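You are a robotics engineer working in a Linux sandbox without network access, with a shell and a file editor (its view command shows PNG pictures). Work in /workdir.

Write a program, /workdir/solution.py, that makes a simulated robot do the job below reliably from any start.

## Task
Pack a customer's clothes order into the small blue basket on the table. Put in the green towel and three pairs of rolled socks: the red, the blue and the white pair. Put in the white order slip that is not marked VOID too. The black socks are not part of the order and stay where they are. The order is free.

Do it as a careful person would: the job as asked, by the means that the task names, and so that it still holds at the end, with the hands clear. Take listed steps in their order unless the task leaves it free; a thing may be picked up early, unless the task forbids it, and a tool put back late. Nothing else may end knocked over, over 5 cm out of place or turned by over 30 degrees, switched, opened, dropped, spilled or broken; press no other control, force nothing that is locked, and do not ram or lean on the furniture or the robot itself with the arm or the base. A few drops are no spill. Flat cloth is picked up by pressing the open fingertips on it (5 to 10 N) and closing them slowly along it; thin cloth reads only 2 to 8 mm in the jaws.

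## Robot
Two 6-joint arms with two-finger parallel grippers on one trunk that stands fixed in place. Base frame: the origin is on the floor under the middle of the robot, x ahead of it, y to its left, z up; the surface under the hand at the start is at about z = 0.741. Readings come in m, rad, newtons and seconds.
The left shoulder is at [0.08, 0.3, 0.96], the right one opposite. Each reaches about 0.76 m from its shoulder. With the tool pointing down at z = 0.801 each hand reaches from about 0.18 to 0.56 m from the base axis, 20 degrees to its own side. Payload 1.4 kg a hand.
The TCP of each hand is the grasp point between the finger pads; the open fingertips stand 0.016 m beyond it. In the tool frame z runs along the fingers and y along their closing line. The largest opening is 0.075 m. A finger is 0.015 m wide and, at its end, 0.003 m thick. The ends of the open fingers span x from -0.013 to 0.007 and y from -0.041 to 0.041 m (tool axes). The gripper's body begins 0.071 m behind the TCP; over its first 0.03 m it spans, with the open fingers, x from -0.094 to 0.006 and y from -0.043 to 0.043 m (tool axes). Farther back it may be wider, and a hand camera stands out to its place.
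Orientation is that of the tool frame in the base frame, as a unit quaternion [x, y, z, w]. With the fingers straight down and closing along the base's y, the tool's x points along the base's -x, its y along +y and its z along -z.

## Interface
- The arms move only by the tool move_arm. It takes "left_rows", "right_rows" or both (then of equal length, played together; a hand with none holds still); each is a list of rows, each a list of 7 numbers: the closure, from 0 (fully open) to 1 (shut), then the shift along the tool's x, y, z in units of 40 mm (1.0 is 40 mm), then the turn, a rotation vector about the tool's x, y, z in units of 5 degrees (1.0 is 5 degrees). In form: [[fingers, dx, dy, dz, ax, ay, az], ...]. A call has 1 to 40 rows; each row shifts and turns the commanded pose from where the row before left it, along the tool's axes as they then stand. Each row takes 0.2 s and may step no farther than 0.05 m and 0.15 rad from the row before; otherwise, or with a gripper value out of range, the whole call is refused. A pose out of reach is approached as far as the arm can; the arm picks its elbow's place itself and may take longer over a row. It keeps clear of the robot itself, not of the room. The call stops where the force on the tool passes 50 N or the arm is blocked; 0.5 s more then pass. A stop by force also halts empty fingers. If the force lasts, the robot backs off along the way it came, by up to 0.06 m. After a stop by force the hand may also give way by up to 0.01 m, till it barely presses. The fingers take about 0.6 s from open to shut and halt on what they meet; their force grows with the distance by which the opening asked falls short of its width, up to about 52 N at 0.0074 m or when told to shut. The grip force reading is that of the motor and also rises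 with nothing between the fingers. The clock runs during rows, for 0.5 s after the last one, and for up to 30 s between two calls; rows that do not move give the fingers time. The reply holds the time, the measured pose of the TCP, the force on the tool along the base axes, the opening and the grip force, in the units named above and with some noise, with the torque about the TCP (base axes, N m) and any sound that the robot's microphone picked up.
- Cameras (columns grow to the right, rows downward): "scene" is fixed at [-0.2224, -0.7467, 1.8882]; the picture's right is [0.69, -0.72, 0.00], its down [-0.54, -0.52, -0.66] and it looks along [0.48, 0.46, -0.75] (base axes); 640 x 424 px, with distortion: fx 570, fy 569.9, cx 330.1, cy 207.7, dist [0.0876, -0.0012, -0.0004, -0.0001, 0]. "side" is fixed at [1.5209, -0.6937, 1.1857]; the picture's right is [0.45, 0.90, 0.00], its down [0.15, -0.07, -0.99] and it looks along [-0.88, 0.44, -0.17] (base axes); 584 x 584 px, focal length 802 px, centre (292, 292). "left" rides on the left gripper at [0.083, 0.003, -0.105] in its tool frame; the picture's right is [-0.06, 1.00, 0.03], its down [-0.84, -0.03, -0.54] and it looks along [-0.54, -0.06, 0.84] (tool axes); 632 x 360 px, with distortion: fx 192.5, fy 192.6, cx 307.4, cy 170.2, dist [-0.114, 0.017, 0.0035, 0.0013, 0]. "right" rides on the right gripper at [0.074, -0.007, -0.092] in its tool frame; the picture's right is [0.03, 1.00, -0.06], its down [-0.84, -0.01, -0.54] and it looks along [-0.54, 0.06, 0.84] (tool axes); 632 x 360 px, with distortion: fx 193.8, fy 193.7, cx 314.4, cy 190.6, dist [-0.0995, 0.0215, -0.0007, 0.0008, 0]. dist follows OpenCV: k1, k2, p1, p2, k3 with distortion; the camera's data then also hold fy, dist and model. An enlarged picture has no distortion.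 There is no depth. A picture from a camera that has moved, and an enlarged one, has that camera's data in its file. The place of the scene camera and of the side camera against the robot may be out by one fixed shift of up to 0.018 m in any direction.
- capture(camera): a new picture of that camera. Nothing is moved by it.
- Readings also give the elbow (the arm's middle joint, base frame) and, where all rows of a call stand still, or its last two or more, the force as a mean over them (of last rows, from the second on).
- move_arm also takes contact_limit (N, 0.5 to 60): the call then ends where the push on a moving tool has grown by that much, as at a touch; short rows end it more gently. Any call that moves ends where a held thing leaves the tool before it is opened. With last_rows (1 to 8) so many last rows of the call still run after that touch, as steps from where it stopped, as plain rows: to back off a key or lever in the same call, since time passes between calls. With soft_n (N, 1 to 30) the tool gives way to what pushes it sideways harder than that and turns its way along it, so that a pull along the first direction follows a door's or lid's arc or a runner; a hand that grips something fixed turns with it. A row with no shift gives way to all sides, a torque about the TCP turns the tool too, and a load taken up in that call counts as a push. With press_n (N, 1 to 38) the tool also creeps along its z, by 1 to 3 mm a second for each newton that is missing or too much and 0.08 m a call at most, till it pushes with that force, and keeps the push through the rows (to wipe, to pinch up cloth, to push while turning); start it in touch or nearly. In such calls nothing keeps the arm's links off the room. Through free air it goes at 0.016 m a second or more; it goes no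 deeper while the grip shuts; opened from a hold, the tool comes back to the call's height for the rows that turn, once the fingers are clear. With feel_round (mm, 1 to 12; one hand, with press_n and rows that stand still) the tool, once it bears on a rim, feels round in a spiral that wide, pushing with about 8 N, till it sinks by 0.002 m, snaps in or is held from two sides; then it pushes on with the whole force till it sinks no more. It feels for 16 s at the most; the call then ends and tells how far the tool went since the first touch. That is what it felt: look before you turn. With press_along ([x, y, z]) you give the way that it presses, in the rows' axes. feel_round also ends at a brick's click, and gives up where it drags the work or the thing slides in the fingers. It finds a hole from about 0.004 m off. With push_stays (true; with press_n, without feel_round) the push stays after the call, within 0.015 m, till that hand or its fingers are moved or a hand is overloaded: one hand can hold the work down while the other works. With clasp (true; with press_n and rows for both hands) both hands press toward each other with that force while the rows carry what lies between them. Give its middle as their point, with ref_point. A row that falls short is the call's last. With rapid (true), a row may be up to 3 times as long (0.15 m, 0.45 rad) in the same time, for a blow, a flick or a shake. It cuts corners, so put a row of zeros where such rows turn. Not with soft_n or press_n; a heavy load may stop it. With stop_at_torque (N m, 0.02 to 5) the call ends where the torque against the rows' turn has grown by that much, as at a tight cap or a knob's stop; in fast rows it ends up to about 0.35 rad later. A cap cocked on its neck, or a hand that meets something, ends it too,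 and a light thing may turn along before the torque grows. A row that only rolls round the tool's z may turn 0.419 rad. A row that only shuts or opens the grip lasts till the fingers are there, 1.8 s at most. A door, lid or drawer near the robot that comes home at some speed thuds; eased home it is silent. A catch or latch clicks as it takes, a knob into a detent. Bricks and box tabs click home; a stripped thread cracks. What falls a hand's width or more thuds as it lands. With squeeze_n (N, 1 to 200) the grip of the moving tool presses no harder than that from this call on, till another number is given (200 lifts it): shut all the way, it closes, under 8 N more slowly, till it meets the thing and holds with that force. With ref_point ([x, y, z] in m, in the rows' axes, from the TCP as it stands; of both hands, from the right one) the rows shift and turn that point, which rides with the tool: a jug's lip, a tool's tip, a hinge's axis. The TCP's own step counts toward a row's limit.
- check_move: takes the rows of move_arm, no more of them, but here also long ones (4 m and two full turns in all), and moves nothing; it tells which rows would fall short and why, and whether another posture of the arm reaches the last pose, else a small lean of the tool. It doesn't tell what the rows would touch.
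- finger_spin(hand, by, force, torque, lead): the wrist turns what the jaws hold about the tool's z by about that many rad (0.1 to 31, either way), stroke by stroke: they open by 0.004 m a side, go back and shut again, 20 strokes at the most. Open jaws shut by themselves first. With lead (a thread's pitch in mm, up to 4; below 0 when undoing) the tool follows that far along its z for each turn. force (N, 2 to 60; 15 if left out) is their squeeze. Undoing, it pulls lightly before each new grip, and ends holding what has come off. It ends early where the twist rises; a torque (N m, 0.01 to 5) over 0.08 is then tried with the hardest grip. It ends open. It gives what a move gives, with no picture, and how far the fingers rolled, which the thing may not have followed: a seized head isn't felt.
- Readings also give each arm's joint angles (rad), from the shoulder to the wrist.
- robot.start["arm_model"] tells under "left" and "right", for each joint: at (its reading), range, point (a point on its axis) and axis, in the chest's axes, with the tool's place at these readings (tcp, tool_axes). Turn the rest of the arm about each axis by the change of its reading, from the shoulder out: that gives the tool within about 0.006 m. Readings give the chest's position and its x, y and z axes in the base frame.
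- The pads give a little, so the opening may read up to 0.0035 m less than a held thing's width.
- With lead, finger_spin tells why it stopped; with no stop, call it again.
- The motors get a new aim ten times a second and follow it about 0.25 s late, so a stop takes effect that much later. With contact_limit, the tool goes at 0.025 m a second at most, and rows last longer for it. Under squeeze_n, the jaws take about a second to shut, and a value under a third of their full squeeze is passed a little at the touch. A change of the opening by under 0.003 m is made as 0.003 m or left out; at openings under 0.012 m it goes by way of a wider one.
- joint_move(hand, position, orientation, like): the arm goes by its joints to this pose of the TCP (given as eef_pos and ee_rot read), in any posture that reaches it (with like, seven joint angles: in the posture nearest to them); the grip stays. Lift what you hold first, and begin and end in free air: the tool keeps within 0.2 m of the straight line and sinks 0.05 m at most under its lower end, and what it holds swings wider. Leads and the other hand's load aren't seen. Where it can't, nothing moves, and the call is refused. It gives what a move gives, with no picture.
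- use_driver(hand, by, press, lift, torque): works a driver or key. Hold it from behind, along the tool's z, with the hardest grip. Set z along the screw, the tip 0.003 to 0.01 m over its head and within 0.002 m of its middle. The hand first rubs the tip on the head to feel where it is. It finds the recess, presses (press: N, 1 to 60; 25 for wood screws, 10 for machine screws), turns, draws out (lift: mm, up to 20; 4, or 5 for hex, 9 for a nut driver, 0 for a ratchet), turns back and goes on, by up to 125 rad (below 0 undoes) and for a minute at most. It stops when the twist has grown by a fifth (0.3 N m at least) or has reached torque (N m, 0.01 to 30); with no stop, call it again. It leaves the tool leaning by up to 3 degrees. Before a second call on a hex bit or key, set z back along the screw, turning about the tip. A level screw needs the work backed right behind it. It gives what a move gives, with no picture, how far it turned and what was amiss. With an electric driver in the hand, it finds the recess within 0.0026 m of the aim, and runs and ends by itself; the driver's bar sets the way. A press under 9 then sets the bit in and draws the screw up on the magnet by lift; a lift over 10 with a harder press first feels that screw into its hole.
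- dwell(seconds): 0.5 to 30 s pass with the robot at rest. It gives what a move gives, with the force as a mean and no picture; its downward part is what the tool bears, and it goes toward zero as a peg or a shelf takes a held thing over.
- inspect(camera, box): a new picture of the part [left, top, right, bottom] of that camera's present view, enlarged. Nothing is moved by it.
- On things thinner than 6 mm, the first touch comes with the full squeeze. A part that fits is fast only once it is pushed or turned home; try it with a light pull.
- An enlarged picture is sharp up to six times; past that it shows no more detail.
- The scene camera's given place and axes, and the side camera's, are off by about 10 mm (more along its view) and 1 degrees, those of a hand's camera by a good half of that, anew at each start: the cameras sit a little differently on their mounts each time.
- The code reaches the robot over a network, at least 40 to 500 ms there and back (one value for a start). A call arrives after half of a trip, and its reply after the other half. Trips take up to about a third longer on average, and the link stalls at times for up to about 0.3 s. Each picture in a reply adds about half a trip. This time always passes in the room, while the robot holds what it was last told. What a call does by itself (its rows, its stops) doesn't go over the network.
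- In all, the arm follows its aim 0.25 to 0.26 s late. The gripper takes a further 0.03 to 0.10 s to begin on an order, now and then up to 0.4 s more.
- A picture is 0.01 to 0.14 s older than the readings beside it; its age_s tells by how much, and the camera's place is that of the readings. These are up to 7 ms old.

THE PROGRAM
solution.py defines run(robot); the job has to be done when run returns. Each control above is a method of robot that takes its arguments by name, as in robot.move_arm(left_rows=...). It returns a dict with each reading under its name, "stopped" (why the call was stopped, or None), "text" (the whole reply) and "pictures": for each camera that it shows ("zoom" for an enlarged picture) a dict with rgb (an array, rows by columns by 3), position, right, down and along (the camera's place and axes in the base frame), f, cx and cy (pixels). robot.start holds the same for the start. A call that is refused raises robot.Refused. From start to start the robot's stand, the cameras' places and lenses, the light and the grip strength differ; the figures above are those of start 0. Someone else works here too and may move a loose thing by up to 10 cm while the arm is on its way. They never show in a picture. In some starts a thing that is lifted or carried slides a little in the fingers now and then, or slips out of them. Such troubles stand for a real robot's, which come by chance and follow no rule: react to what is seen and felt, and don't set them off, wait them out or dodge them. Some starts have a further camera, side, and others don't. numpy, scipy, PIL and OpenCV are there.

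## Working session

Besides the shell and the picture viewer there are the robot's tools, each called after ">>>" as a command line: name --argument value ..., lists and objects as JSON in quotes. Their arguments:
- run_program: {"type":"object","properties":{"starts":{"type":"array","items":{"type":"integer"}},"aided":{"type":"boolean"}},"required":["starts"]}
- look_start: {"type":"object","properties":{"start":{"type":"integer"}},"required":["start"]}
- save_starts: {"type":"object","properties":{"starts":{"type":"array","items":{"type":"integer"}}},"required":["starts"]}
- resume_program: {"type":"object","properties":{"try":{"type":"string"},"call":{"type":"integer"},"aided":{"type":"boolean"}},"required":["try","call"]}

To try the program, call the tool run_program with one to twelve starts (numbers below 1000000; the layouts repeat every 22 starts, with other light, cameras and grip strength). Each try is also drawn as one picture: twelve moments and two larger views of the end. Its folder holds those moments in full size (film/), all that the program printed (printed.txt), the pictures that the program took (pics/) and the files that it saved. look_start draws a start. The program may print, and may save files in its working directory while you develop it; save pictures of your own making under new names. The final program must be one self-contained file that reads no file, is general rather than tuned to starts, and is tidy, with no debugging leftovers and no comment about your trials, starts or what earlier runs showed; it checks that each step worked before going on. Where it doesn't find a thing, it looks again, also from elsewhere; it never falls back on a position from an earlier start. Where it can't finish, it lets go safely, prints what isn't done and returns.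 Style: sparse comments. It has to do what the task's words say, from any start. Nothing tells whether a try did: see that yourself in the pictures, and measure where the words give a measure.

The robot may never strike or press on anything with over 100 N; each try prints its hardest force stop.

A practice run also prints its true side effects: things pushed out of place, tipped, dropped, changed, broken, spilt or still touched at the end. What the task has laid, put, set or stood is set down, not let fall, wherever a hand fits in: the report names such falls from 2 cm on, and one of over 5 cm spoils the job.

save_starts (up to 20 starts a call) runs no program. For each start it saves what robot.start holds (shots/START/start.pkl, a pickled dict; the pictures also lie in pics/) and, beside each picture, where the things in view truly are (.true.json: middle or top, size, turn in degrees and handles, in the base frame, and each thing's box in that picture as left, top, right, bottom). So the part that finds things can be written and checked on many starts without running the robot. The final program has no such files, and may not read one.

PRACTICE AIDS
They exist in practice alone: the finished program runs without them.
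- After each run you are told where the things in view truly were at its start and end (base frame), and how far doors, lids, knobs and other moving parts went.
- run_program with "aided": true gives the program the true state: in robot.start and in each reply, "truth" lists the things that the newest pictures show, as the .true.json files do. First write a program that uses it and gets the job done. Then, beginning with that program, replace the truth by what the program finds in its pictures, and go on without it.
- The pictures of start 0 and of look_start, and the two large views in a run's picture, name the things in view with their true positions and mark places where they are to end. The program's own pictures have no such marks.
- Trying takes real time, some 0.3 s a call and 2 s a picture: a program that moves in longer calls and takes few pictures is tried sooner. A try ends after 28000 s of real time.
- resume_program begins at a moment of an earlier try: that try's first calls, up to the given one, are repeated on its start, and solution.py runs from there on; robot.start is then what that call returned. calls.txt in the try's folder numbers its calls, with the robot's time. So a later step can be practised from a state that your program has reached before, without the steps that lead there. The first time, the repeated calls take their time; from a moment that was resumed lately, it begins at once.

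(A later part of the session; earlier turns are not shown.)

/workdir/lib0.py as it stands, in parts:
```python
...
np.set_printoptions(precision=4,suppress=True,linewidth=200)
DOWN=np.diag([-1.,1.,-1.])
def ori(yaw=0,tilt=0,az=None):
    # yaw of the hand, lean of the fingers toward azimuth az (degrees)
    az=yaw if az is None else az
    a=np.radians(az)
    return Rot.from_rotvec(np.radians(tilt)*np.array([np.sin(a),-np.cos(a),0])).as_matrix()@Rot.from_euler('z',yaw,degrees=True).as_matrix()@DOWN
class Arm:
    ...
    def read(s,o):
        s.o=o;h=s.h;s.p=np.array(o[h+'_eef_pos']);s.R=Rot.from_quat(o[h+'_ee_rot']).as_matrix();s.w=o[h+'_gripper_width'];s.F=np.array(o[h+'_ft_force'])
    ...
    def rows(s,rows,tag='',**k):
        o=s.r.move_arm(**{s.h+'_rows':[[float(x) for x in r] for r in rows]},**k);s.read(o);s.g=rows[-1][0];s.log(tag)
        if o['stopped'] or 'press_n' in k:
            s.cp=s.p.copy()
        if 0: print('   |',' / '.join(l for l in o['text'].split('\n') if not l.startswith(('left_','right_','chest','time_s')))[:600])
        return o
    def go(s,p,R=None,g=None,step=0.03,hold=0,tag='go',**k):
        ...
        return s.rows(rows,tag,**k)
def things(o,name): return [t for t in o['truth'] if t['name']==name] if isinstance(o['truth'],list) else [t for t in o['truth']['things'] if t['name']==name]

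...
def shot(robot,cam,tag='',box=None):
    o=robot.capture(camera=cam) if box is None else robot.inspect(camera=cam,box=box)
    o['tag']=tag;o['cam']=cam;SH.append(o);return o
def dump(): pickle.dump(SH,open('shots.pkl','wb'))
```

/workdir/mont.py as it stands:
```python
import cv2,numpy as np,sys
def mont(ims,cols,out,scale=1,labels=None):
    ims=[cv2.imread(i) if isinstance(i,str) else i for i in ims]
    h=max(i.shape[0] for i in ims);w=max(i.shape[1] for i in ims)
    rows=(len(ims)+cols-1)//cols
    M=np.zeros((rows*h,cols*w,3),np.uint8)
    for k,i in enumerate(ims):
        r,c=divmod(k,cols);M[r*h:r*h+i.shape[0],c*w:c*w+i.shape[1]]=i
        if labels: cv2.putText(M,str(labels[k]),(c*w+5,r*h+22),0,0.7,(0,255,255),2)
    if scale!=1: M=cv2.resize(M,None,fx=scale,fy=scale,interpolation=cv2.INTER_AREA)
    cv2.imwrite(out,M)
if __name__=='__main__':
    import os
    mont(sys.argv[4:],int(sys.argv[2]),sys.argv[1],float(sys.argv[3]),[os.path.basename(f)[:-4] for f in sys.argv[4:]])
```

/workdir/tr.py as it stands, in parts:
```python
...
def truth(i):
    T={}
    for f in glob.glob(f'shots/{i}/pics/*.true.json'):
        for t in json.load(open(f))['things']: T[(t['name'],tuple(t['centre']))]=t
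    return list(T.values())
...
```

View /workdir/v/a.png

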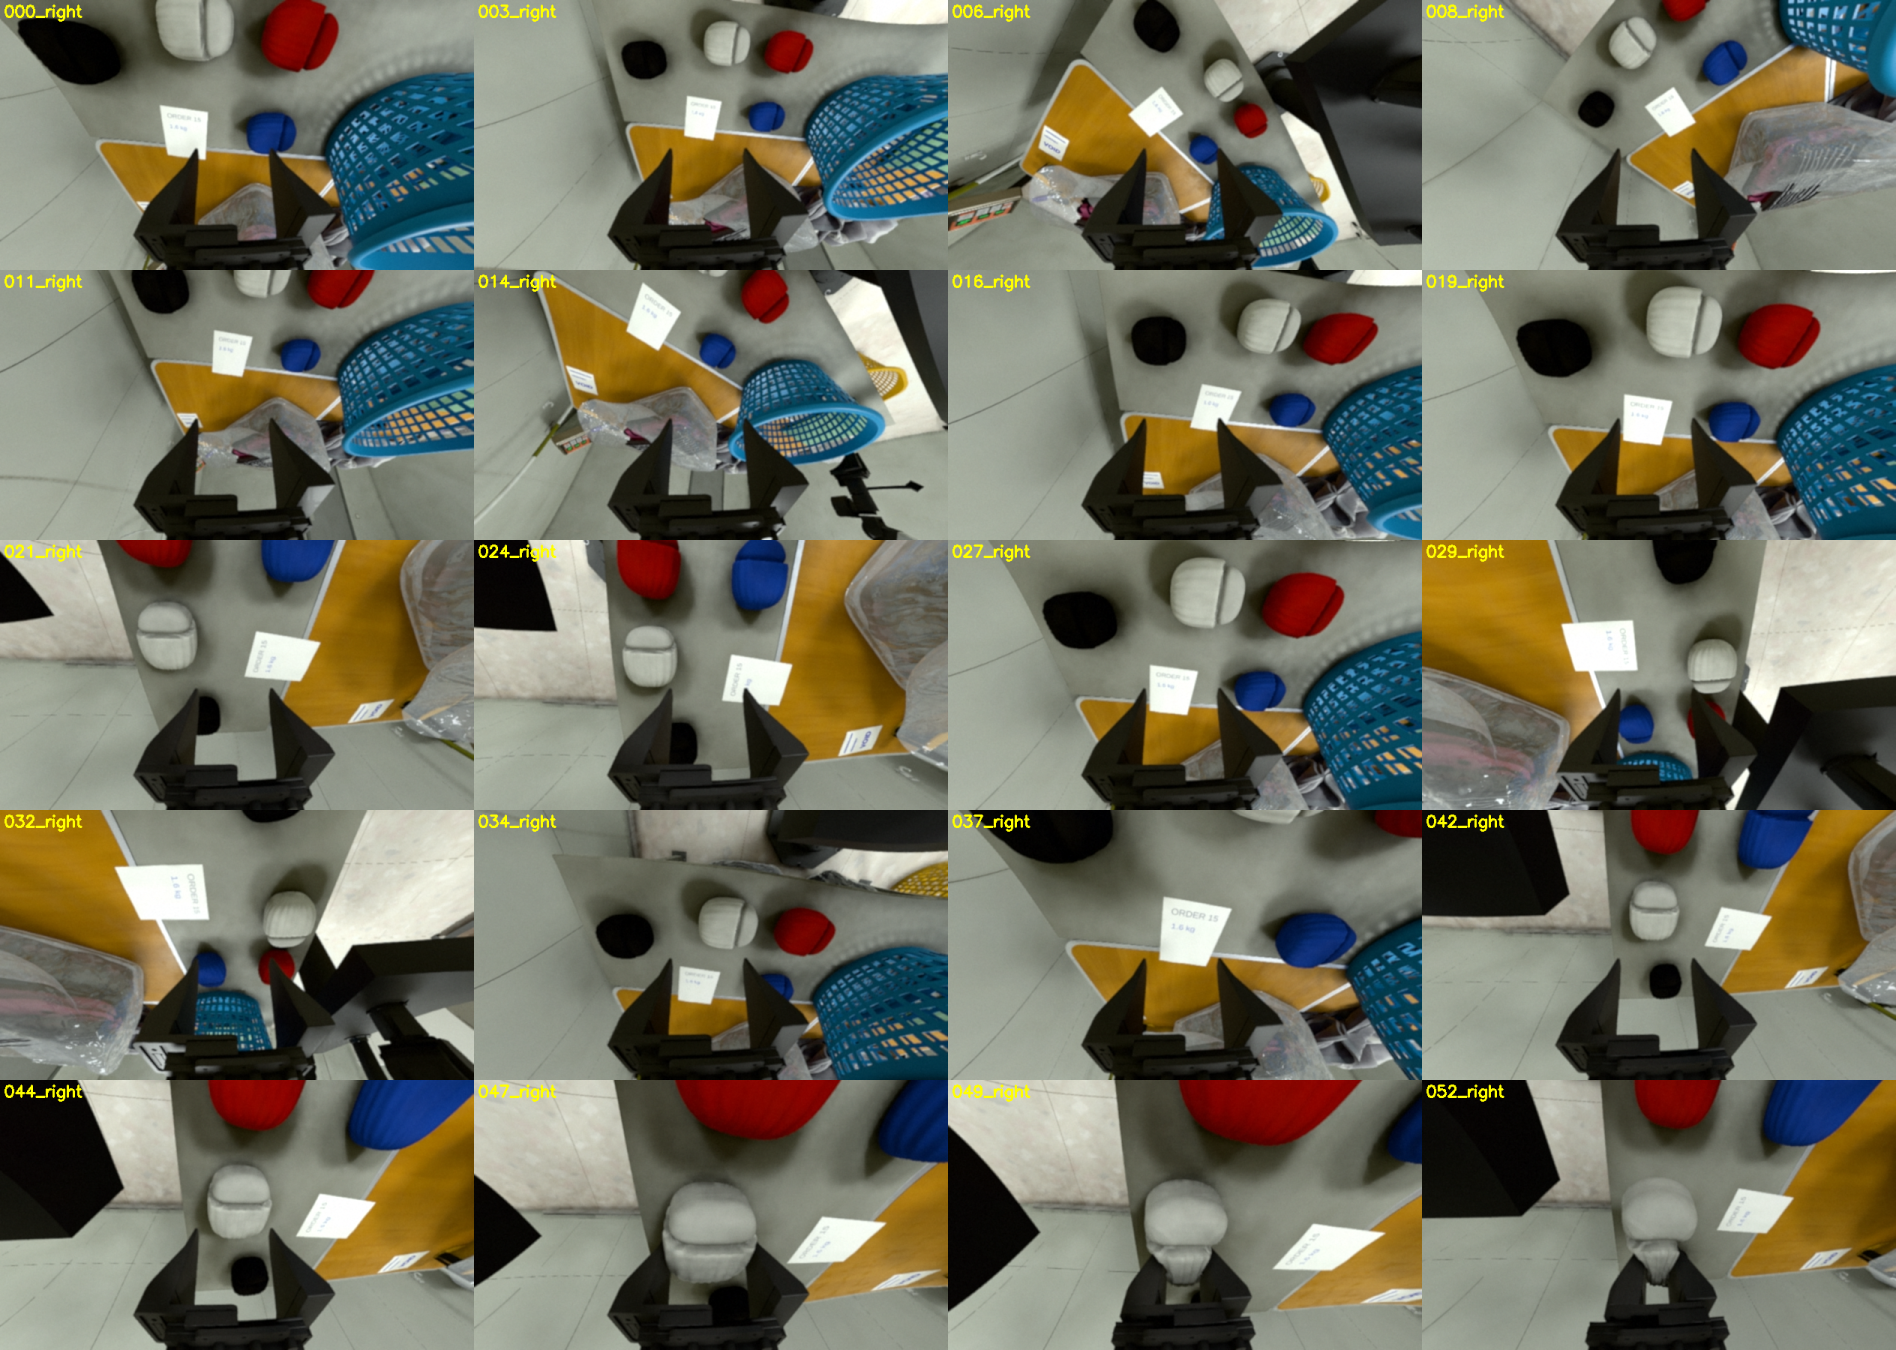

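```bash
cd /workdir; cat > an.py <<'E'
import numpy as np,cv2,pickle,sys
from scipy.optimize import least_squares
from scipy.spatial.transform import Rotation as Rot
np.set_printoptions(precision=2,suppress=True,linewidth=200)
class Cam:
    def __init__(s,p):
        s.rgb=p['rgb'];s.p=np.array(p['position']);s.R=Rot.from_matrix(np.c_[p['right'],p['down'],p['along']]).as_matrix()
        s.K=np.array([[p['f'],0,p['cx']],[0,p.get('fy',p['f']),p['cy']],[0,0,1.]]);s.d=np.array(p.get('dist',np.zeros(5)),float)
    def proj(s,X,R=None,p=None):
        R=s.R if R is None else R;p=s.p if p is None else p
        return cv2.projectPoints(((np.atleast_2d(X)-p)@R),np.zeros(3),np.zeros(3),s.K,s.d)[0][:,0]
def true_cam(o,cam):
    c=Cam(o['pictures'][cam]);H,W=c.rgb.shape[:2];obs=[]
    for t in o['truth']:
        b=t.get('box')
        if isinstance(b,dict): b=b.get(cam)
        if b is None: continue
        if t['name'] in('order slip','crossed-out slip') and t['top_z']-t['centre'][2]<0.002: obs.append((np.array(t['corners']),np.array(b),1))
        if t['name']=='rolled socks': obs.append((np.array([t['centre']]),np.array(b),0))
    return c,obs
if __name__=='__main__':
    S=pickle.load(open(sys.argv[1]+'/shots.pkl','rb'))
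    print(S[1]['truth'][0],S[1].keys());print(S[1]['text'][-300:])
E
python3 an.py runs/004_start0; python3 -c "
import pickle
for i in range(40):
    d=pickle.load(open(f'shots/{i}/start.pkl','rb'))
    from scipy.spatial.transform import Rotation as R
    import numpy as np
    s=''
    for h in ('right','left'):
        p=d['pictures'][h];M=R.from_quat(d[h+'_ee_rot']).as_matrix()
        s+=' %s %s %s %s %s'%(p['rgb'].shape[:2],p['f'],p.get('model'),p.get('dist',np.zeros(2))[:2],((p['position']-d[h+'_eef_pos'])@M).round(3))
    if i<14 or 'None' in s: print(i,s,d['pictures']['scene'].get('model'))
"
```

```text
{'name': 'order slip', 'centre': [0.46, -0.52, 0.742], 'corners': [[0.392, -0.557, 0.741], [0.518, -0.572, 0.741], [0.528, -0.483, 0.741], [0.403, -0.468, 0.741]], 'top_z': 0.742, 'own_corners': [[0.518, -0.572, 0.741], [0.528, -0.483, 0.741], [0.403, -0.468, 0.741], [0.392, -0.557, 0.741]], 'lies_open': 1.0} dict_keys(['stopped', 'text', 'taken', 'truth', 'pictures', 'tag', 'cam'])
taken
0  (360, 632) 193.8 radial [-0.0995  0.0215] [ 0.073 -0.007 -0.092] (360, 632) 192.5 radial [-0.114  0.017] [ 0.083  0.004 -0.104] radial
1  (360, 632) 190.0 radial [-0.1135  0.0261] [ 0.087 -0.004 -0.105] (360, 632) 203.2 radial [-0.1118  0.036 ] [ 0.082  0.007 -0.103] radial
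2  (360, 632) 199.0 radial [-0.0893  0.0116] [ 0.08  -0.001 -0.103] (360, 632) 178.7 radial [-0.0966  0.0217] [ 0.079  0.011 -0.102] radial
3  (360, 632) 223.4 radial [-0.0799  0.0044] [ 0.084 -0.008 -0.101] (360, 632) 229.1 radial [-0.1271  0.055 ] [ 0.084  0.004 -0.101] radial
4  (360, 632) 174.4 radial [-0.0762  0.0193] [ 0.079 -0.006 -0.1  ] (360, 632) 238.9 radial [-0.0995  0.0084] [ 0.078  0.013 -0.104] radial
5  (360, 632) 193.8 radial [-0.1081  0.031 ] [ 0.086 -0.008 -0.103] (360, 632) 179.2 radial [-0.1189  0.0195] [ 0.08   0.007 -0.104] radial
6  (360, 632) 197.4 radial [-0.1214  0.0172] [ 0.08  -0.014 -0.105] (360, 632) 166.8 radial [-0.0853  0.0152] [ 0.074  0.004 -0.094] radial
7  (360, 632) 174.7 radial [-0.0976  0.0183] [ 0.079 -0.01  -0.102] (360, 632) 193.0 radial [-0.1035  0.0139] [ 0.078  0.012 -0.099] radial
8  (360, 632) 190.9 radial [-0.117   0.0268] [ 0.079 -0.003 -0.104] (360, 632) 180.4 radial [-0.087   0.0225] [ 0.081  0.003 -0.099] radial
9  (360, 632) 189.3 radial [-0.0629  0.0257] [ 0.08  -0.011 -0.102] (360, 632) 180.0 radial [-0.0751  0.0188] [ 0.081  0.008 -0.103] radial
10  (360, 632) 195.9 radial [-0.1069  0.0302] [ 0.075 -0.012 -0.1  ] (360, 632) 167.9 radial [-0.0537  0.0057] [ 0.077  0.006 -0.1  ] radial
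11  (360, 632) 198.6 radial [-0.1166  0.0317] [ 0.077 -0.003 -0.1  ] (360, 632) 209.6 radial [-0.0588  0.0324] [ 0.082  0.004 -0.1  ] radial
12  (360, 632) 196.0 radial [-0.0534  0.0277] [ 0.077 -0.006 -0.101] (360, 632) 184.3 radial [-0.0986  0.0263] [ 0.08   0.011 -0.101] radial
13  (360, 632) 202.2 radial [-0.0866  0.0342] [ 0.078 -0.009 -0.099] (360, 632) 224.8 radial [-0.1198  0.0506] [ 0.083  0.006 -0.103] radial
```

```bash
cd /workdir; cat > an2.py <<'E'
from an import *
def rays(c,px):
    u=cv2.undistortPointsIter(np.array(px,float).reshape(-1,1,2),c.K,c.d,None,None,(3,50,1e-7))[:,0];u=np.c_[u,np.ones(len(u))];return u/np.linalg.norm(u,axis=1)[:,None]
def comp_near(m,px,amin=60):
    n,l,st,ce=cv2.connectedComponentsWithStats(m.astype(np.uint8))
    k=[i for i in range(1,n) if st[i,4]>amin]
    if not k: return None
    i=min(k,key=lambda i:np.linalg.norm(ce[i]-px))
    x,y,w,h,a=st[i]
    if np.linalg.norm(ce[i]-px)>32 or x<1 or y<1 or x+w>=m.shape[1] or y+h>=m.shape[0]: return None
    mm=(l==i).astype(np.uint8);ct=max(cv2.findContours(mm,0,1)[0],key=len);hull=cv2.convexHull(ct)
    if cv2.contourArea(ct)<0.94*cv2.contourArea(hull): return None
    return ct
def pose(o,cam):
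    c=Cam(o['pictures'][cam]);hsv=cv2.cvtColor(c.rgb,cv2.COLOR_RGB2HSV).astype(int);X=[];U=[]
    h,s,v=hsv.transpose(2,0,1)
    for t in o['truth']:
        P=np.array(t['centre'])
        if ((P-c.p)@c.R)[2]<0.03: continue
        px=c.proj(P)[0]
        if t['name']=='rolled socks':
            for m in (((h<8)|(h>165))&(s>130),(h>100)&(h<125)&(s>130),v<25):
                ct=comp_near(m,px,200)
                if ct is None: continue
                mm=np.zeros(h.shape,np.uint8);cv2.fillConvexPoly(mm,cv2.convexHull(ct),1);yy,xx=np.nonzero(mm);r=rays(c,np.c_[xx,yy]);r=(r*r[:,2:]**3).sum(0);X.append(P);U.append(r/np.linalg.norm(r));break
        if t['name']=='order slip':
            g=c.rgb.min(2);x,y=px.astype(int)
            if not(20<x<610 and 20<y<340): continue
            top=np.percentile(g[y-20:y+20,x-20:x+20],92)
            m=cv2.morphologyEx((g>top*0.8).astype(np.uint8),cv2.MORPH_OPEN,np.ones((7,7)))
            ct=comp_near(m,px)
            if ct is None: continue
            q=cv2.approxPolyN(cv2.convexHull(ct).astype(np.float32),4).reshape(-1,2)
            C=np.array(t['corners']);pp=c.proj(C);pp+=q.mean(0)-pp.mean(0)
            for k in range(4): X.append(C[k]);U.append(rays(c,q[np.argmin(np.linalg.norm(q-pp[k],axis=1))])[0])
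    if len(X)<6: return None
    X=np.array(X);U=np.array(U)
    def f(x):
        d=(X-c.p-x[3:])@(Rot.from_rotvec(x[:3]).as_matrix()@c.R);return (d/np.linalg.norm(d,axis=1)[:,None]-U).ravel()
    r=least_squares(f,np.zeros(6),loss='soft_l1',f_scale=0.005)
    return c,r.x,len(X),np.std(r.fun)
if __name__=='__main__':
  for d in sys.argv[1:]:
    S=pickle.load(open(d+'/shots.pkl','rb'));s0=S[0];c0=Cam(s0['pictures']['right']);R0=Rot.from_quat(s0['right_ee_rot']).as_matrix()
    Rm=R0.T@c0.R;pm=R0.T@(c0.p-s0['right_eef_pos']);print(d)
    for i,o in enumerate(S):
        if o['tag']=='zoom':continue
        r=pose(o,'right')
        if r is None: continue
        c,x,n,e=r;Rt=c.R@Rm.T;dR=Rot.from_rotvec(x[:3]).as_matrix()
        print(i,n,'%.4f'%e,'rot base',np.degrees(x[:3]).round(1),'tool',np.degrees(Rt.T@x[:3]).round(1),'dTCP',(1000*(x[3:]-dR@Rt@pm+Rt@pm)).round(0))
E
python3 an2.py runs/004_start{0,2,9,15}
```

```text
runs/004_start0
1 7 0.0010 rot base [-4.1 -5.   0.6] tool [ 4.1 -5.  -0.6] dTCP [-21. -15.  17.]
2 6 0.0031 rot base [-4.1 -5.1  0.1] tool [ 6.5 -0.8 -0. ] dTCP [-18. -26.  23.]
3 6 0.0014 rot base [-4.6 -4.5  0.8] tool [ 0.1 -6.5 -0.8] dTCP [-19.  -4.  15.]
7 6 0.0020 rot base [-4.  -4.9  0.2] tool [ 4.  -4.8 -0.2] dTCP [-24. -13.  17.]
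10 6 0.0017 rot base [-3.5 -4.6  0.6] tool [ 3.5 -4.6 -0.6] dTCP [-24. -15.  18.]
13 6 0.0138 rot base [-3.  -4.7  0.8] tool [ 3.1 -4.7 -0.8] dTCP [-26. -20.  17.]
runs/004_start2
0 7 0.0020 rot base [ 1.1  1.5 -3.3] tool [-1.   1.5  3.4] dTCP [ 0. -5. 10.]
1 7 0.0018 rot base [ 0.3  0.9 -3.6] tool [-0.2  0.9  3.6] dTCP [-1. -2. 10.]
2 6 0.0006 rot base [-0.2  1.5 -3.6] tool [-0.9  1.2  3.6] dTCP [ 2. -0.  9.]
3 6 0.0005 rot base [-0.1  0.9 -3. ] tool [0.7 0.6 3. ] dTCP [-2.  2.  9.]
6 7 0.0022 rot base [ 2.2  1.  -3.2] tool [-2.2  1.   3.3] dTCP [-0. -6.  5.]
7 7 0.0005 rot base [ 0.1  1.9 -3.3] tool [-0.1  1.8  3.3] dTCP [ 1. -1. 10.]
10 7 0.0018 rot base [ 1.   2.1 -3.4] tool [-1.   2.1  3.4] dTCP [ 1. -5. 10.]
13 6 0.0022 rot base [ 0.7  2.  -3. ] tool [-0.7  2.   3. ] dTCP [ 1. -3. 12.]
runs/004_start9
1 6 0.0009 rot base [ 0.1 -0.4 -0.2] tool [-0.1 -0.4  0.2] dTCP [-4.  1.  4.]
2 6 0.0021 rot base [ 0.3  0.4 -0.5] tool [-0.4  0.1  0.5] dTCP [-0. -5.  5.]
3 6 0.0010 rot base [ 1.3 -1.3  0.3] tool [-1.9 -0.  -0.3] dTCP [-7. -1.  3.]
6 6 0.0042 rot base [ 1.  -0.5 -0.3] tool [-1.  -0.5  0.3] dTCP [-5. -2.  1.]
11 6 0.0141 rot base [ 0.6  0.2 -0.5] tool [-0.3 -0.6  0.5] dTCP [ 2. -8.  5.]
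13 7 0.0242 rot base [1.4 0.1 0.1] tool [-1.4  0.1 -0.1] dTCP [-6. -5.  7.]
runs/004_start15
2 6 0.0024 rot base [ 0.8 -1.8 -2.3] tool [ 0.7 -1.9  2.3] dTCP [-1.  0.  1.]
6 7 0.0034 rot base [ 0.8 -1.5 -1.8] tool [-0.8 -1.5  1.8] dTCP [ 2. -1.  0.]
11 6 0.0176 rot base [-1.3  3.3 -3.1] tool [-3.   1.9  3.1] dTCP [11.  5. 13.]
```

```bash
cd /workdir; python3 - <<'E'
s=open('lib0.py').read()
s=s.replace("DOWN=np.diag","import builtins\nLOG=open('log.txt','w')\ndef print(*a): builtins.print(*a,file=LOG,flush=True)\nDOWN=np.diag")
s=s.replace("if 0: print('   |',' / '.join(l for l in o['text'].split('\\n') if not l.startswith(('left_','right_','chest','time_s')))[:600])",
"x=' / '.join(l for l in o['text'].split('\\n') if not l.startswith(('left_','right_','chest','time_s','left joints','right joints')))[:600]\n        if x: print('   |',x)")
s=s.replace("def things(","""    def fix(s,p,R=None,n=2):
        for i in range(n):
            s.cp=s.p.copy()
            if R is not None: s.cR=s.R.copy()
            s.go(p,R,tag='fix')
def things(""")
open('lib0.py','w').write(s)
E
cat > e3.py <<'E'
def run(robot):
    S=robot.start
    b=Arm(robot,'left');cam=S['pictures']['side']
    p=np.array([0.33,0.3,1.0]);d=p+[0.04,0,0.1]-cam['position'];az=np.degrees(np.arctan2(-d[1],-d[0]))
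    u=cam['cx']+cam['f']*(d@cam['right'])/(d@cam['along']);v=cam['cy']+cam['f']*(d@cam['down'])/(d@cam['along'])
    box=[int(u-100),int(v-130),int(u+100),int(v+70)]
    for yaw,g in((az,0),(az,1),(az+90,0)):
        b.go(p,ori(yaw),g=g,hold=3);o=shot(robot,'side','geo',box);o['read']=b.o
    b.go([0.4,0.35,1.1],ori(0),tag='short')
    print(robot.check_move(left_rows=[[0,0,0,-4,0,0,0]]))
    a=Arm(robot,'right');o=S
    C=Rot.from_rotvec(np.radians([4,4.9,0])).as_matrix()
    for roll,g,F in[(0,.25,7),(1.5,.25,7),(-1.5,.25,7),(3,.25,7),(-3,.25,7),(3,.25,14),(-3,.25,14),(2,.55,7),(-2,.55,7)]:
        sl=things(o,'order slip')[0];c=np.array(sl['centre']);c[2]=0.742
        k=np.array(sl['own_corners']);u=k[1]-k[2];u/=np.linalg.norm(u)
        yaw=np.degrees(np.arctan2(u[1],u[0]));R=C@ori(yaw)@Rot.from_euler('x',roll,degrees=True).as_matrix()
        p=c-0.02*u+[0.012,0.012,0]
        print('=====',roll,g,F)
        a.go(p+[0,0,0.06],R,g=g);a.fix(p+[0,0,0.045],n=1)
        a.go(p+[0,0,-0.005],step=0.005,contact_limit=6)
        a.rows([[g,0,0,0,0,0,0]]*8,'press',press_n=F)
        o=a.rows([[x,0,0,0,0,0,0] for x in np.linspace(g,1,14)]+[[1,0,0,0,0,0,0]]*2,'pinch',press_n=F)
        shot(robot,'right')
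        o=a.go(a.cp+[0,0,0.06],step=0.01)
        t=things(o,'order slip')[0];print('RES',roll,g,F,a.w,t['centre'],t['top_z'],t['lies_open'])
        shot(robot,'right')
        o=a.go(a.cp,g=0.25,hold=3);o=a.go(a.cp+[0,0,0.05]);a.cp=a.p.copy()
        t=things(o,'order slip')[0];print('   after',t['centre'],t['top_z'],t['lies_open'])
    dump()
E
cat lib0.py e3.py > solution.py
```

```text
(no output)
```

>>> run_program --starts '[0]' --aided true

```text
start 0: the program crashed; ended at 3 s after 2 calls; force stops 0; side effects: none; picture: runs/005_start0/film.png
truly, at the start (base frame, m): order slip middle [0.46, -0.52, 0.742], its own corners [[0.518, -0.572, 0.741], [0.528, -0.483, 0.741], [0.403, -0.468, 0.741], [0.392, -0.557, 0.741]], 100% lying open; small basket middle [0.441, -0.075, 0.843], turned 87.0 degrees; green towel middle [0.456, 0.305, 0.747], its own corners [[0.294, 0.154, 0.744], [0.31, 0.471, 0.744], [0.311, 0.471, 0.75], [0.294, 0.154, 0.75]], 53% lying open; rolled socks middle [0.279, -0.343, 0.767]; rolled socks middle [0.427, -0.35, 0.767]; rolled socks middle [0.273, -0.469, 0.767]; rolled socks middle [0.306, -0.64, 0.767]
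truly, at the end (base frame, m): order slip middle [0.46, -0.52, 0.742], its own corners [[0.518, -0.572, 0.741], [0.528, -0.483, 0.741], [0.403, -0.468, 0.741], [0.392, -0.557, 0.741]], 100% lying open; small basket middle [0.441, -0.075, 0.843], turned 87.0 degrees; green towel middle [0.456, 0.305, 0.747], its own corners [[0.294, 0.154, 0.744], [0.31, 0.471, 0.744], [0.311, 0.471, 0.75], [0.294, 0.154, 0.75]], 53% lying open; rolled socks middle [0.279, -0.343, 0.767]; rolled socks middle [0.427, -0.35, 0.767]; rolled socks middle [0.273, -0.469, 0.767]; rolled socks middle [0.306, -0.64, 0.767]
Traceback (most recent call last):
  File "solution.py", line 58, in run
    b.go(p,ori(yaw),g=g,hold=3);o=shot(robot,'side','geo',box);o['read']=b.o
                                  ~~~~^^^^^^^^^^^^^^^^^^^^^^^^
  File "solution.py", line 48, in shot
    o=robot.capture(camera=cam) if box is None else robot.inspect(camera=cam,box=box)
                                                    ~~~~~~~~~~~~~^^^^^^^^^^^^^^^^^^^^
Refused: 598 is not a number from 0 to 584
```

```bash
cd /workdir; sed -i 's/box=\[int(u-100),int(v-130),int(u+100),int(v+70)\]/box=[int(u-100),int(v-130),min(584,int(u+100)),int(v+70)]/; s/p=np.array(\[0.33,0.3,1.0\])/p=np.array([0.33,0.25,1.0])/' e3.py; cat lib0.py e3.py > solution.py
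```

```text
(no output)
```

>>> run_program --starts '[0]' --aided true

```text
start 0: the program ran to its end; ended at 197 s after 98 calls; force stops 0; side effects: none; picture: runs/006_start0/film.png
truly, at the start (base frame, m): order slip middle [0.46, -0.52, 0.742], its own corners [[0.518, -0.572, 0.741], [0.528, -0.483, 0.741], [0.403, -0.468, 0.741], [0.392, -0.557, 0.741]], 100% lying open; small basket middle [0.441, -0.075, 0.843], turned 87.0 degrees; green towel middle [0.456, 0.305, 0.747], its own corners [[0.294, 0.154, 0.744], [0.31, 0.471, 0.744], [0.311, 0.471, 0.75], [0.294, 0.154, 0.75]], 53% lying open; rolled socks middle [0.279, -0.343, 0.767]; rolled socks middle [0.427, -0.35, 0.767]; rolled socks middle [0.273, -0.469, 0.767]; rolled socks middle [0.306, -0.64, 0.767]
truly, at the end (base frame, m): order slip middle [0.392, -0.588, 0.758], its own corners [[0.433, -0.627, 0.744], [0.43, -0.562, 0.756], [0.351, -0.544, 0.754], [0.362, -0.619, 0.774]], 32% lying open; small basket middle [0.441, -0.075, 0.843], turned 87.0 degrees; green towel middle [0.456, 0.305, 0.747], its own corners [[0.294, 0.154, 0.744], [0.31, 0.471, 0.744], [0.311, 0.471, 0.75], [0.294, 0.154, 0.75]], 53% lying open; rolled socks middle [0.279, -0.343, 0.767]; rolled socks middle [0.427, -0.35, 0.767]; rolled socks middle [0.273, -0.469, 0.767]; rolled socks middle [0.306, -0.64, 0.767]
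```

```bash
cd /workdir; R=runs/006_start0; head -18 $R/log.txt | cut -c1-420; grep -E "RES|after" $R/log.txt; python3 mont.py v/a.png 3 1 $R/pics/*zoom.png; python3 mont.py v/b.png 4 0.6 $(ls $R/pics/*right.png | tail -18 | head -12); cat $R/pics/*zoom.json
```

```text
go t 2.7 p [0.3277 0.249  0.9963] err [-0.0023 -0.001  -0.0037] rerr [0.  0.7 0.5] F [ 0.1  0.6 -2. ] M [-0.02, 0.0, 0.04] w 0.075 gf 0.1 stop 
go t 5.3 p [0.3279 0.2498 0.9961] err [-0.0021 -0.0002 -0.0039] rerr [0.  0.7 0.2] F [ 0.   0.  -1.5] M [-0.02, -0.01, 0.05] w 0.0 gf 33.6 stop 
go t 10.3 p [0.3298 0.2491 0.9985] err [-0.0002 -0.0009 -0.0015] rerr [ 0.1  0.3 -0.6] F [ 1.3 -0.4  0.1] M [-0.01, 0.0, -0.05] w 0.0747 gf 0.1 stop 
short t 12.2 p [0.3497 0.2792 1.0275] err [-0.0503 -0.0708 -0.0725] rerr [ 0.1 -0.3 35.4] F [-4.7 -0.9 -3.2] M [0.02, -0.04, 0.01] w 0.0747 gf 0.1 stop 
   | left hand out of reach, approached as far as the arm can: row 3 (row 3: joint 4 at its end (1 is at the shoulder); short by 0.006 m and 0.035 rad)
{'stopped': None, 'text': 'left hand would fall short: row 1 (row 1: joint 4 at its end (1 is at the shoulder); short by 0.16 m and 0.0 rad; no clear posture reaches the last pose from here)', 'left hand would fall short': 'row 1 (row 1: joint 4 at its end (1 is at the shoulder); short by 0.16 m and 0.0 rad; no clear posture reaches the last pose from here)', 'truth': [{'name': 'order slip', 'centre': [0.46, -0.52, 0
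===== 0 0.25 7
go t 14.5 p [ 0.4528 -0.5054  0.8048] err [0.0007 0.0002 0.0028] rerr [-0.3 -0.1  0.3] F [-10.5   5.2   0.5] M [-0.05, -0.06, 0.03] w 0.0561 gf 0.1 stop 
fix t 15.5 p [ 0.4553 -0.5073  0.7904] err [ 0.0032 -0.0017  0.0034] rerr [-0.6 -0.6  0.1] F [ 2.  -0.6  1.7] M [0.0, 0.06, 0.0] w 0.0561 gf 0.1 stop 
go t 17.9 p [ 0.454  -0.5065  0.7681] err [ 0.0019 -0.0009  0.0311] rerr [-0.6 -0.4  0.2] F [0.6 0.3 1. ] M [0.03, 0.05, -0.01] w 0.0561 gf 0.0 stop stopped in row 8 (right hand): the force on the tool changed by as much as was asked; the 
   | stopped in row 8 (right hand): the force on the tool changed by as much as was asked; the commanded pose now lies on the row's line, as far along as the tool got
press t 20.3 p [ 0.4548 -0.5065  0.7667] err [ 0.0008  0.     -0.0014] rerr [-0.9 -1.   0.2] F [ 5.9 -3.6  7.7] M [0.17, -0.17, 0.04] w 0.0558 gf 0.1 stop 
pinch t 29.8 p [ 0.4555 -0.5038  0.7656] err [ 0.0007  0.0027 -0.0011] rerr [-0.4 -1.1  0.1] F [0.3 0.8 9.3] M [-0.07, -0.1, 0.03] w 0.0 gf 3.3 stop 
go t 32.3 p [ 0.4498 -0.5007  0.7856] err [-0.0057  0.0031 -0.04  ] rerr [0.3 0.5 0.1] F [-2.2  1.  -2.7] M [0.01, -0.08, 0.0] w 0.0 gf 0.0 stop 
RES 0 0.25 7 0.0 [0.454, -0.542, 0.742] 0.743 1.0
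go t 34.6 p [ 0.4506 -0.5014  0.7902] err [-0.0049  0.0024 -0.0354] rerr [0.1 0.1 0.1] F [-1.8  2.  -1.4] M [0.03, -0.02, -0.04] w 0.0567 gf 0.0 stop 
go t 35.9 p [ 0.4493 -0.5004  0.8363] err [-0.0062  0.0034 -0.0393] rerr [0.3 0.5 0.1] F [ 1.2  0.5 -2.9] M [0.01, -0.04, 0.01] w 0.0567 gf 0.2 stop 
   after [0.454, -0.542, 0.742] 0.743 1.0
RES 0 0.25 7 0.0 [0.454, -0.542, 0.742] 0.743 1.0
   after [0.454, -0.542, 0.742] 0.743 1.0
RES 1.5 0.25 7 0.0 [0.447, -0.567, 0.742] 0.743 1.0
   after [0.447, -0.567, 0.742] 0.743 1.0
RES -1.5 0.25 7 0.0015 [0.437, -0.572, 0.756] 0.77 0.88
   after [0.437, -0.577, 0.748] 0.757 0.94
RES 3 0.25 7 0.0015 [0.426, -0.586, 0.756] 0.773 0.87
   after [0.425, -0.591, 0.747] 0.764 0.92
RES -3 0.25 7 0.0022 [0.42, -0.585, 0.768] 0.795 0.37
   after [0.414, -0.588, 0.756] 0.784 0.45
RES 3 0.25 14 0.0015 [0.408, -0.59, 0.76] 0.789 0.29
   after [0.408, -0.602, 0.759] 0.783 0.32
RES -3 0.25 14 0.0025 [0.406, -0.594, 0.76] 0.785 0.31
   after [0.409, -0.603, 0.758] 0.784 0.31
RES 2 0.55 7 0.0019 [0.407, -0.593, 0.779] 0.805 0.29
   after [0.403, -0.596, 0.758] 0.783 0.32
RES -2 0.55 7 0.0019 [0.398, -0.588, 0.808] 0.834 0.3
   after [0.392, -0.588, 0.758] 0.783 0.32
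{"position": [1.5209, -0.6937, 1.1857], "right": [0.4454, 0.8953, 0.0], "down": [0.1489, -0.0741, -0.9861], "along": [-0.8829, 0.4392, -0.1663], "f": 2342.6, "cx": -245.3, "cy": 636.6, "age_s": 0.092}{"position": [1.5209, -0.6937, 1.1857], "right": [0.4454, 0.8953, 0.0], "down": [0.1489, -0.0741, -0.9861], "along": [-0.8829, 0.4392, -0.1663], "f": 2342.6, "cx": -245.3, "cy": 636.6, "age_s": 0.043}{"position": [1.5209, -0.6937, 1.1857], "right": [0.4454, 0.8953, 0.0], "down": [0.1489, -0.0741, -0.9861], "along": [-0.8829, 0.4392, -0.1663], "f": 2342.6, "cx": -245.3, "cy": 636.6, "age_s": 0.067}
```

View /workdir/v/a.png

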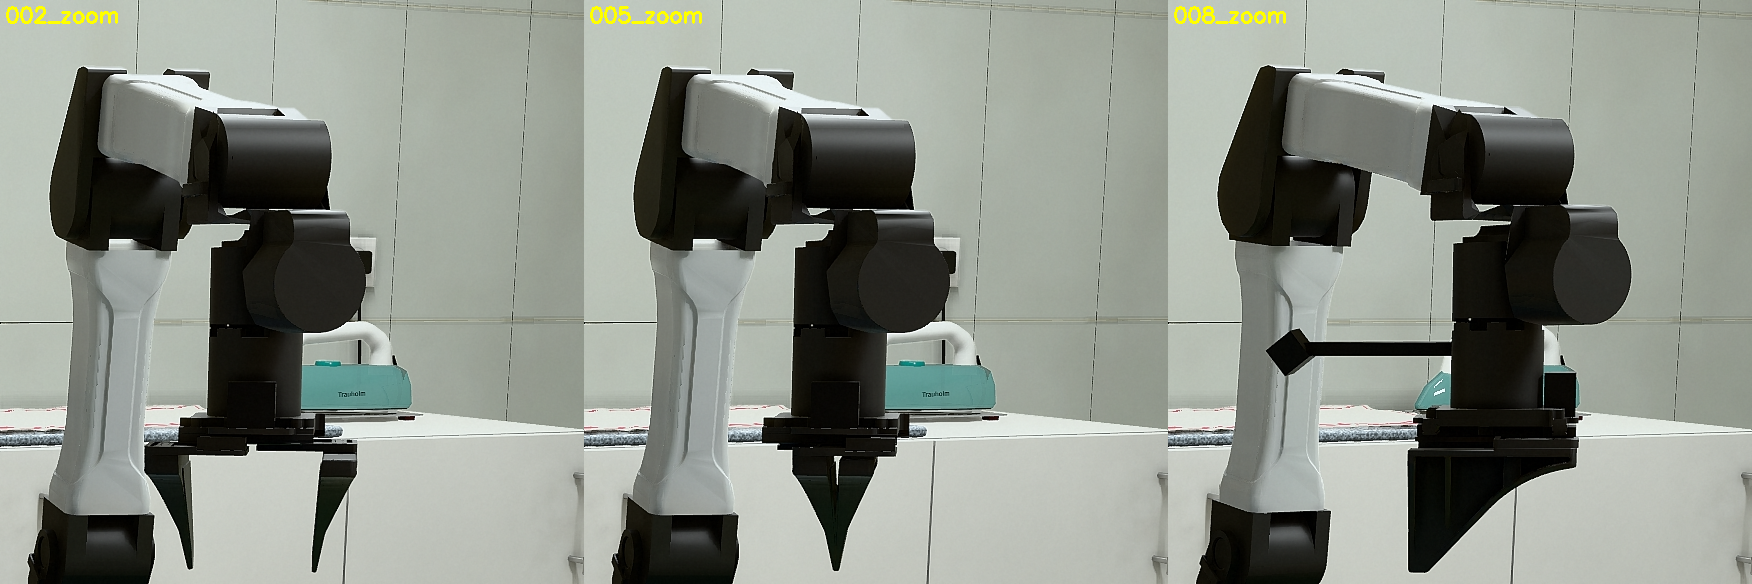

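View /workdir/v/b.png

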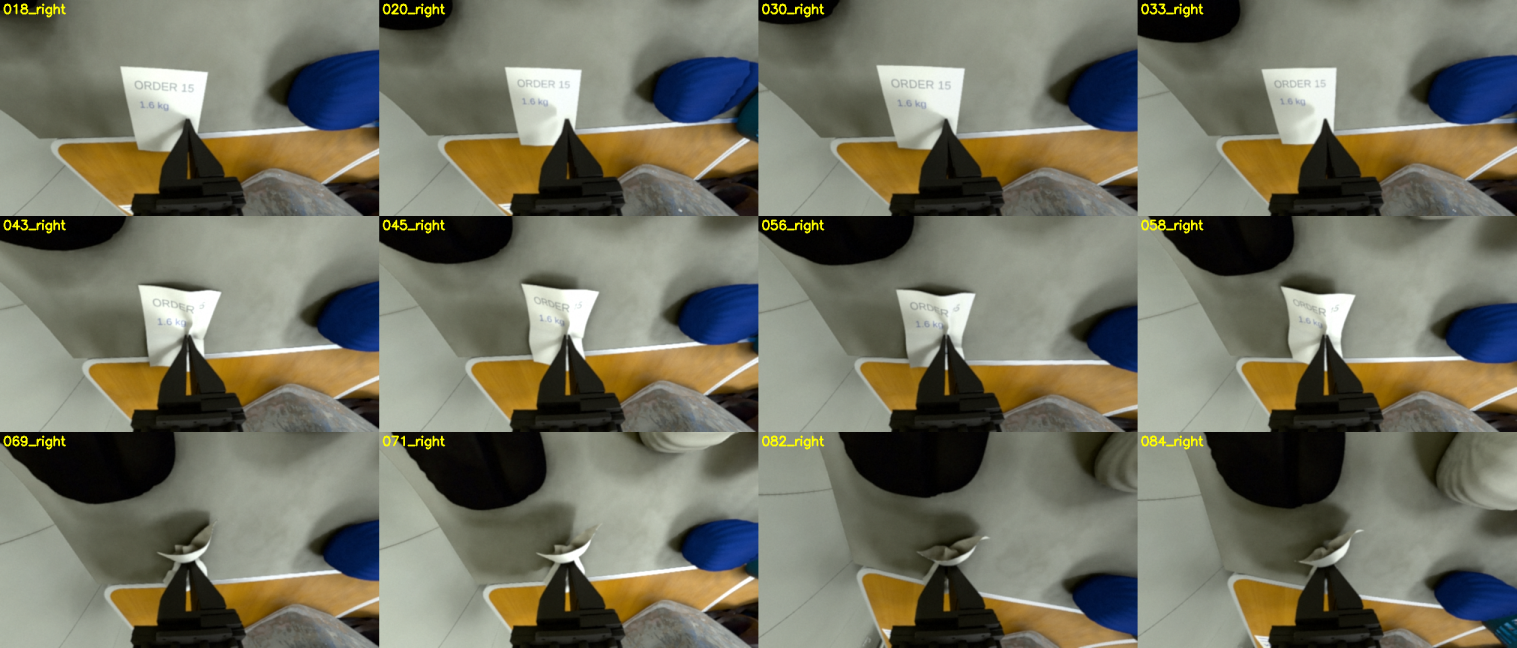

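```bash
cd /workdir
cat > cs.py <<'E'
import json,cv2,numpy as np,pickle
np.set_printoptions(precision=2,suppress=True,linewidth=200)
def bal(rgb):
    im=cv2.GaussianBlur(rgb,(0,0),0.8).astype(np.float32)
    for lim in(0.35,0.15):
        s=im[::4,::4].reshape(-1,3);mx=s.max(1);g=s[(mx>50)&(mx<235)&(mx-s.min(1)<lim*mx)]
        im/=np.median(g/g.mean(1,keepdims=True),0)
    return im
D={}
for i in range(40):
    S=pickle.load(open(f'shots/{i}/start.pkl','rb'))
    for c in('scene','right','left'):
        im=bal(S['pictures'][c]['rgb']);hsv=cv2.cvtColor(im/255,cv2.COLOR_RGB2HSV);H,W=im.shape[:2]
        T=json.load(open(f'shots/{i}/pics/000_{c}.true.json'))['things']
        from tr import truth
        so=sorted([t['centre'] for t in truth(i) if 'socks' in t['name']],key=lambda p:-p[1]);so[:2]=sorted(so[:2])
        for t in T:
            n=t['name']
            if 'socks' in n: n=['red','blue','white','black'][so.index(t['centre'])]
            l,u,r,b=t['box']
            if n=='small basket':
                p=hsv[max(u,0):b,max(l,0):r].reshape(-1,3);p=p[(p[:,0]>165)&(p[:,0]<240)&(p[:,1]>.3)&(p[:,2]>.15)]
                if len(p)>100: D.setdefault(n,[]).append(np.median(p,0))
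                continue
            if l<0 or u<0 or r>W or b>H or n not in('red','blue','white','black','green towel','order slip'): continue
            if c=='left' and n!='green towel' or c=='right' and n=='green towel': continue
            w,h=(r-l)//3,(b-u)//3;p=hsv[u+h:b-h,l+w:r-w].reshape(-1,3).copy()
            if n=='red': p[:,0]=(p[:,0]+180)%360-180
            m=np.median(p,0)
            if n in('white','order slip'):
                k=np.ones((H,W),bool);k[u:b,l:r]=0;q=hsv[max(0,u-6):b+6,max(0,l-6):r+6][k[max(0,u-6):b+6,max(0,l-6):r+6]];q=q[q[:,1]<.2]
                m[0]=m[2]/np.median(q[:,2])
            D.setdefault(n,[]).append(m)
for n,v in D.items():
    print(n,len(v));print(np.percentile(v,[0,3,10,50,90,97,100],axis=0).T)
E
python3 cs.py
```

```text
Traceback (most recent call last):
  File "/workdir/cs.py", line 20, in <module>
    l,u,r,b=t['box']
            ~^^^^^^^
KeyError: 'box'
```

```bash
cd /workdir; sed -i "s/            l,u,r,b=t\['box'\]/            if 'box' not in t: continue\n            l,u,r,b=t['box']/" cs.py; python3 cs.py
```

```text
order slip 78
[[1.43 1.48 1.51 1.77 2.05 2.11 2.21]
 [0.01 0.02 0.04 0.06 0.1  0.15 0.17]
 [0.63 0.72 0.76 0.87 1.01 1.07 1.08]]
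small basket 120
[[195.91 196.65 199.95 205.87 210.53 211.32 213.14]
 [  0.57   0.61   0.69   0.8    0.89   0.92   0.94]
 [  0.33   0.36   0.4    0.52   0.66   0.73   0.78]]
green towel 56
[[135.65 138.24 140.66 149.93 160.49 181.72 189.23]
 [  0.22   0.23   0.24   0.28   0.31   0.36   0.48]
 [  0.44   0.51   0.53   0.67   0.82   0.86   0.87]]
red 63
[[-121.61  -19.11  -17.79   -8.82   -0.09    2.38    3.19]
 [   0.74    0.87    0.9     0.96    0.99    0.99    0.99]
 [   0.16    0.26    0.29    0.41    0.53    0.64    0.67]]
blue 80
[[210.8  211.75 212.94 217.41 220.68 222.47 223.65]
 [  0.81   0.82   0.84   0.9    0.96   0.97   0.99]
 [  0.21   0.22   0.26   0.37   0.48   0.54   0.57]]
white 62
[[1.05 1.17 1.32 1.8  2.26 2.44 2.62]
 [0.01 0.01 0.02 0.03 0.06 0.07 0.09]
 [0.35 0.45 0.5  0.67 0.79 0.91 0.98]]
black 39
[[ 25.81  29.25  34.55 206.79 248.21 264.13 316.04]
 [  0.22   0.26   0.32   0.53   0.76   0.98   1.  ]
 [  0.01   0.01   0.01   0.01   0.03   0.04   0.05]]
```

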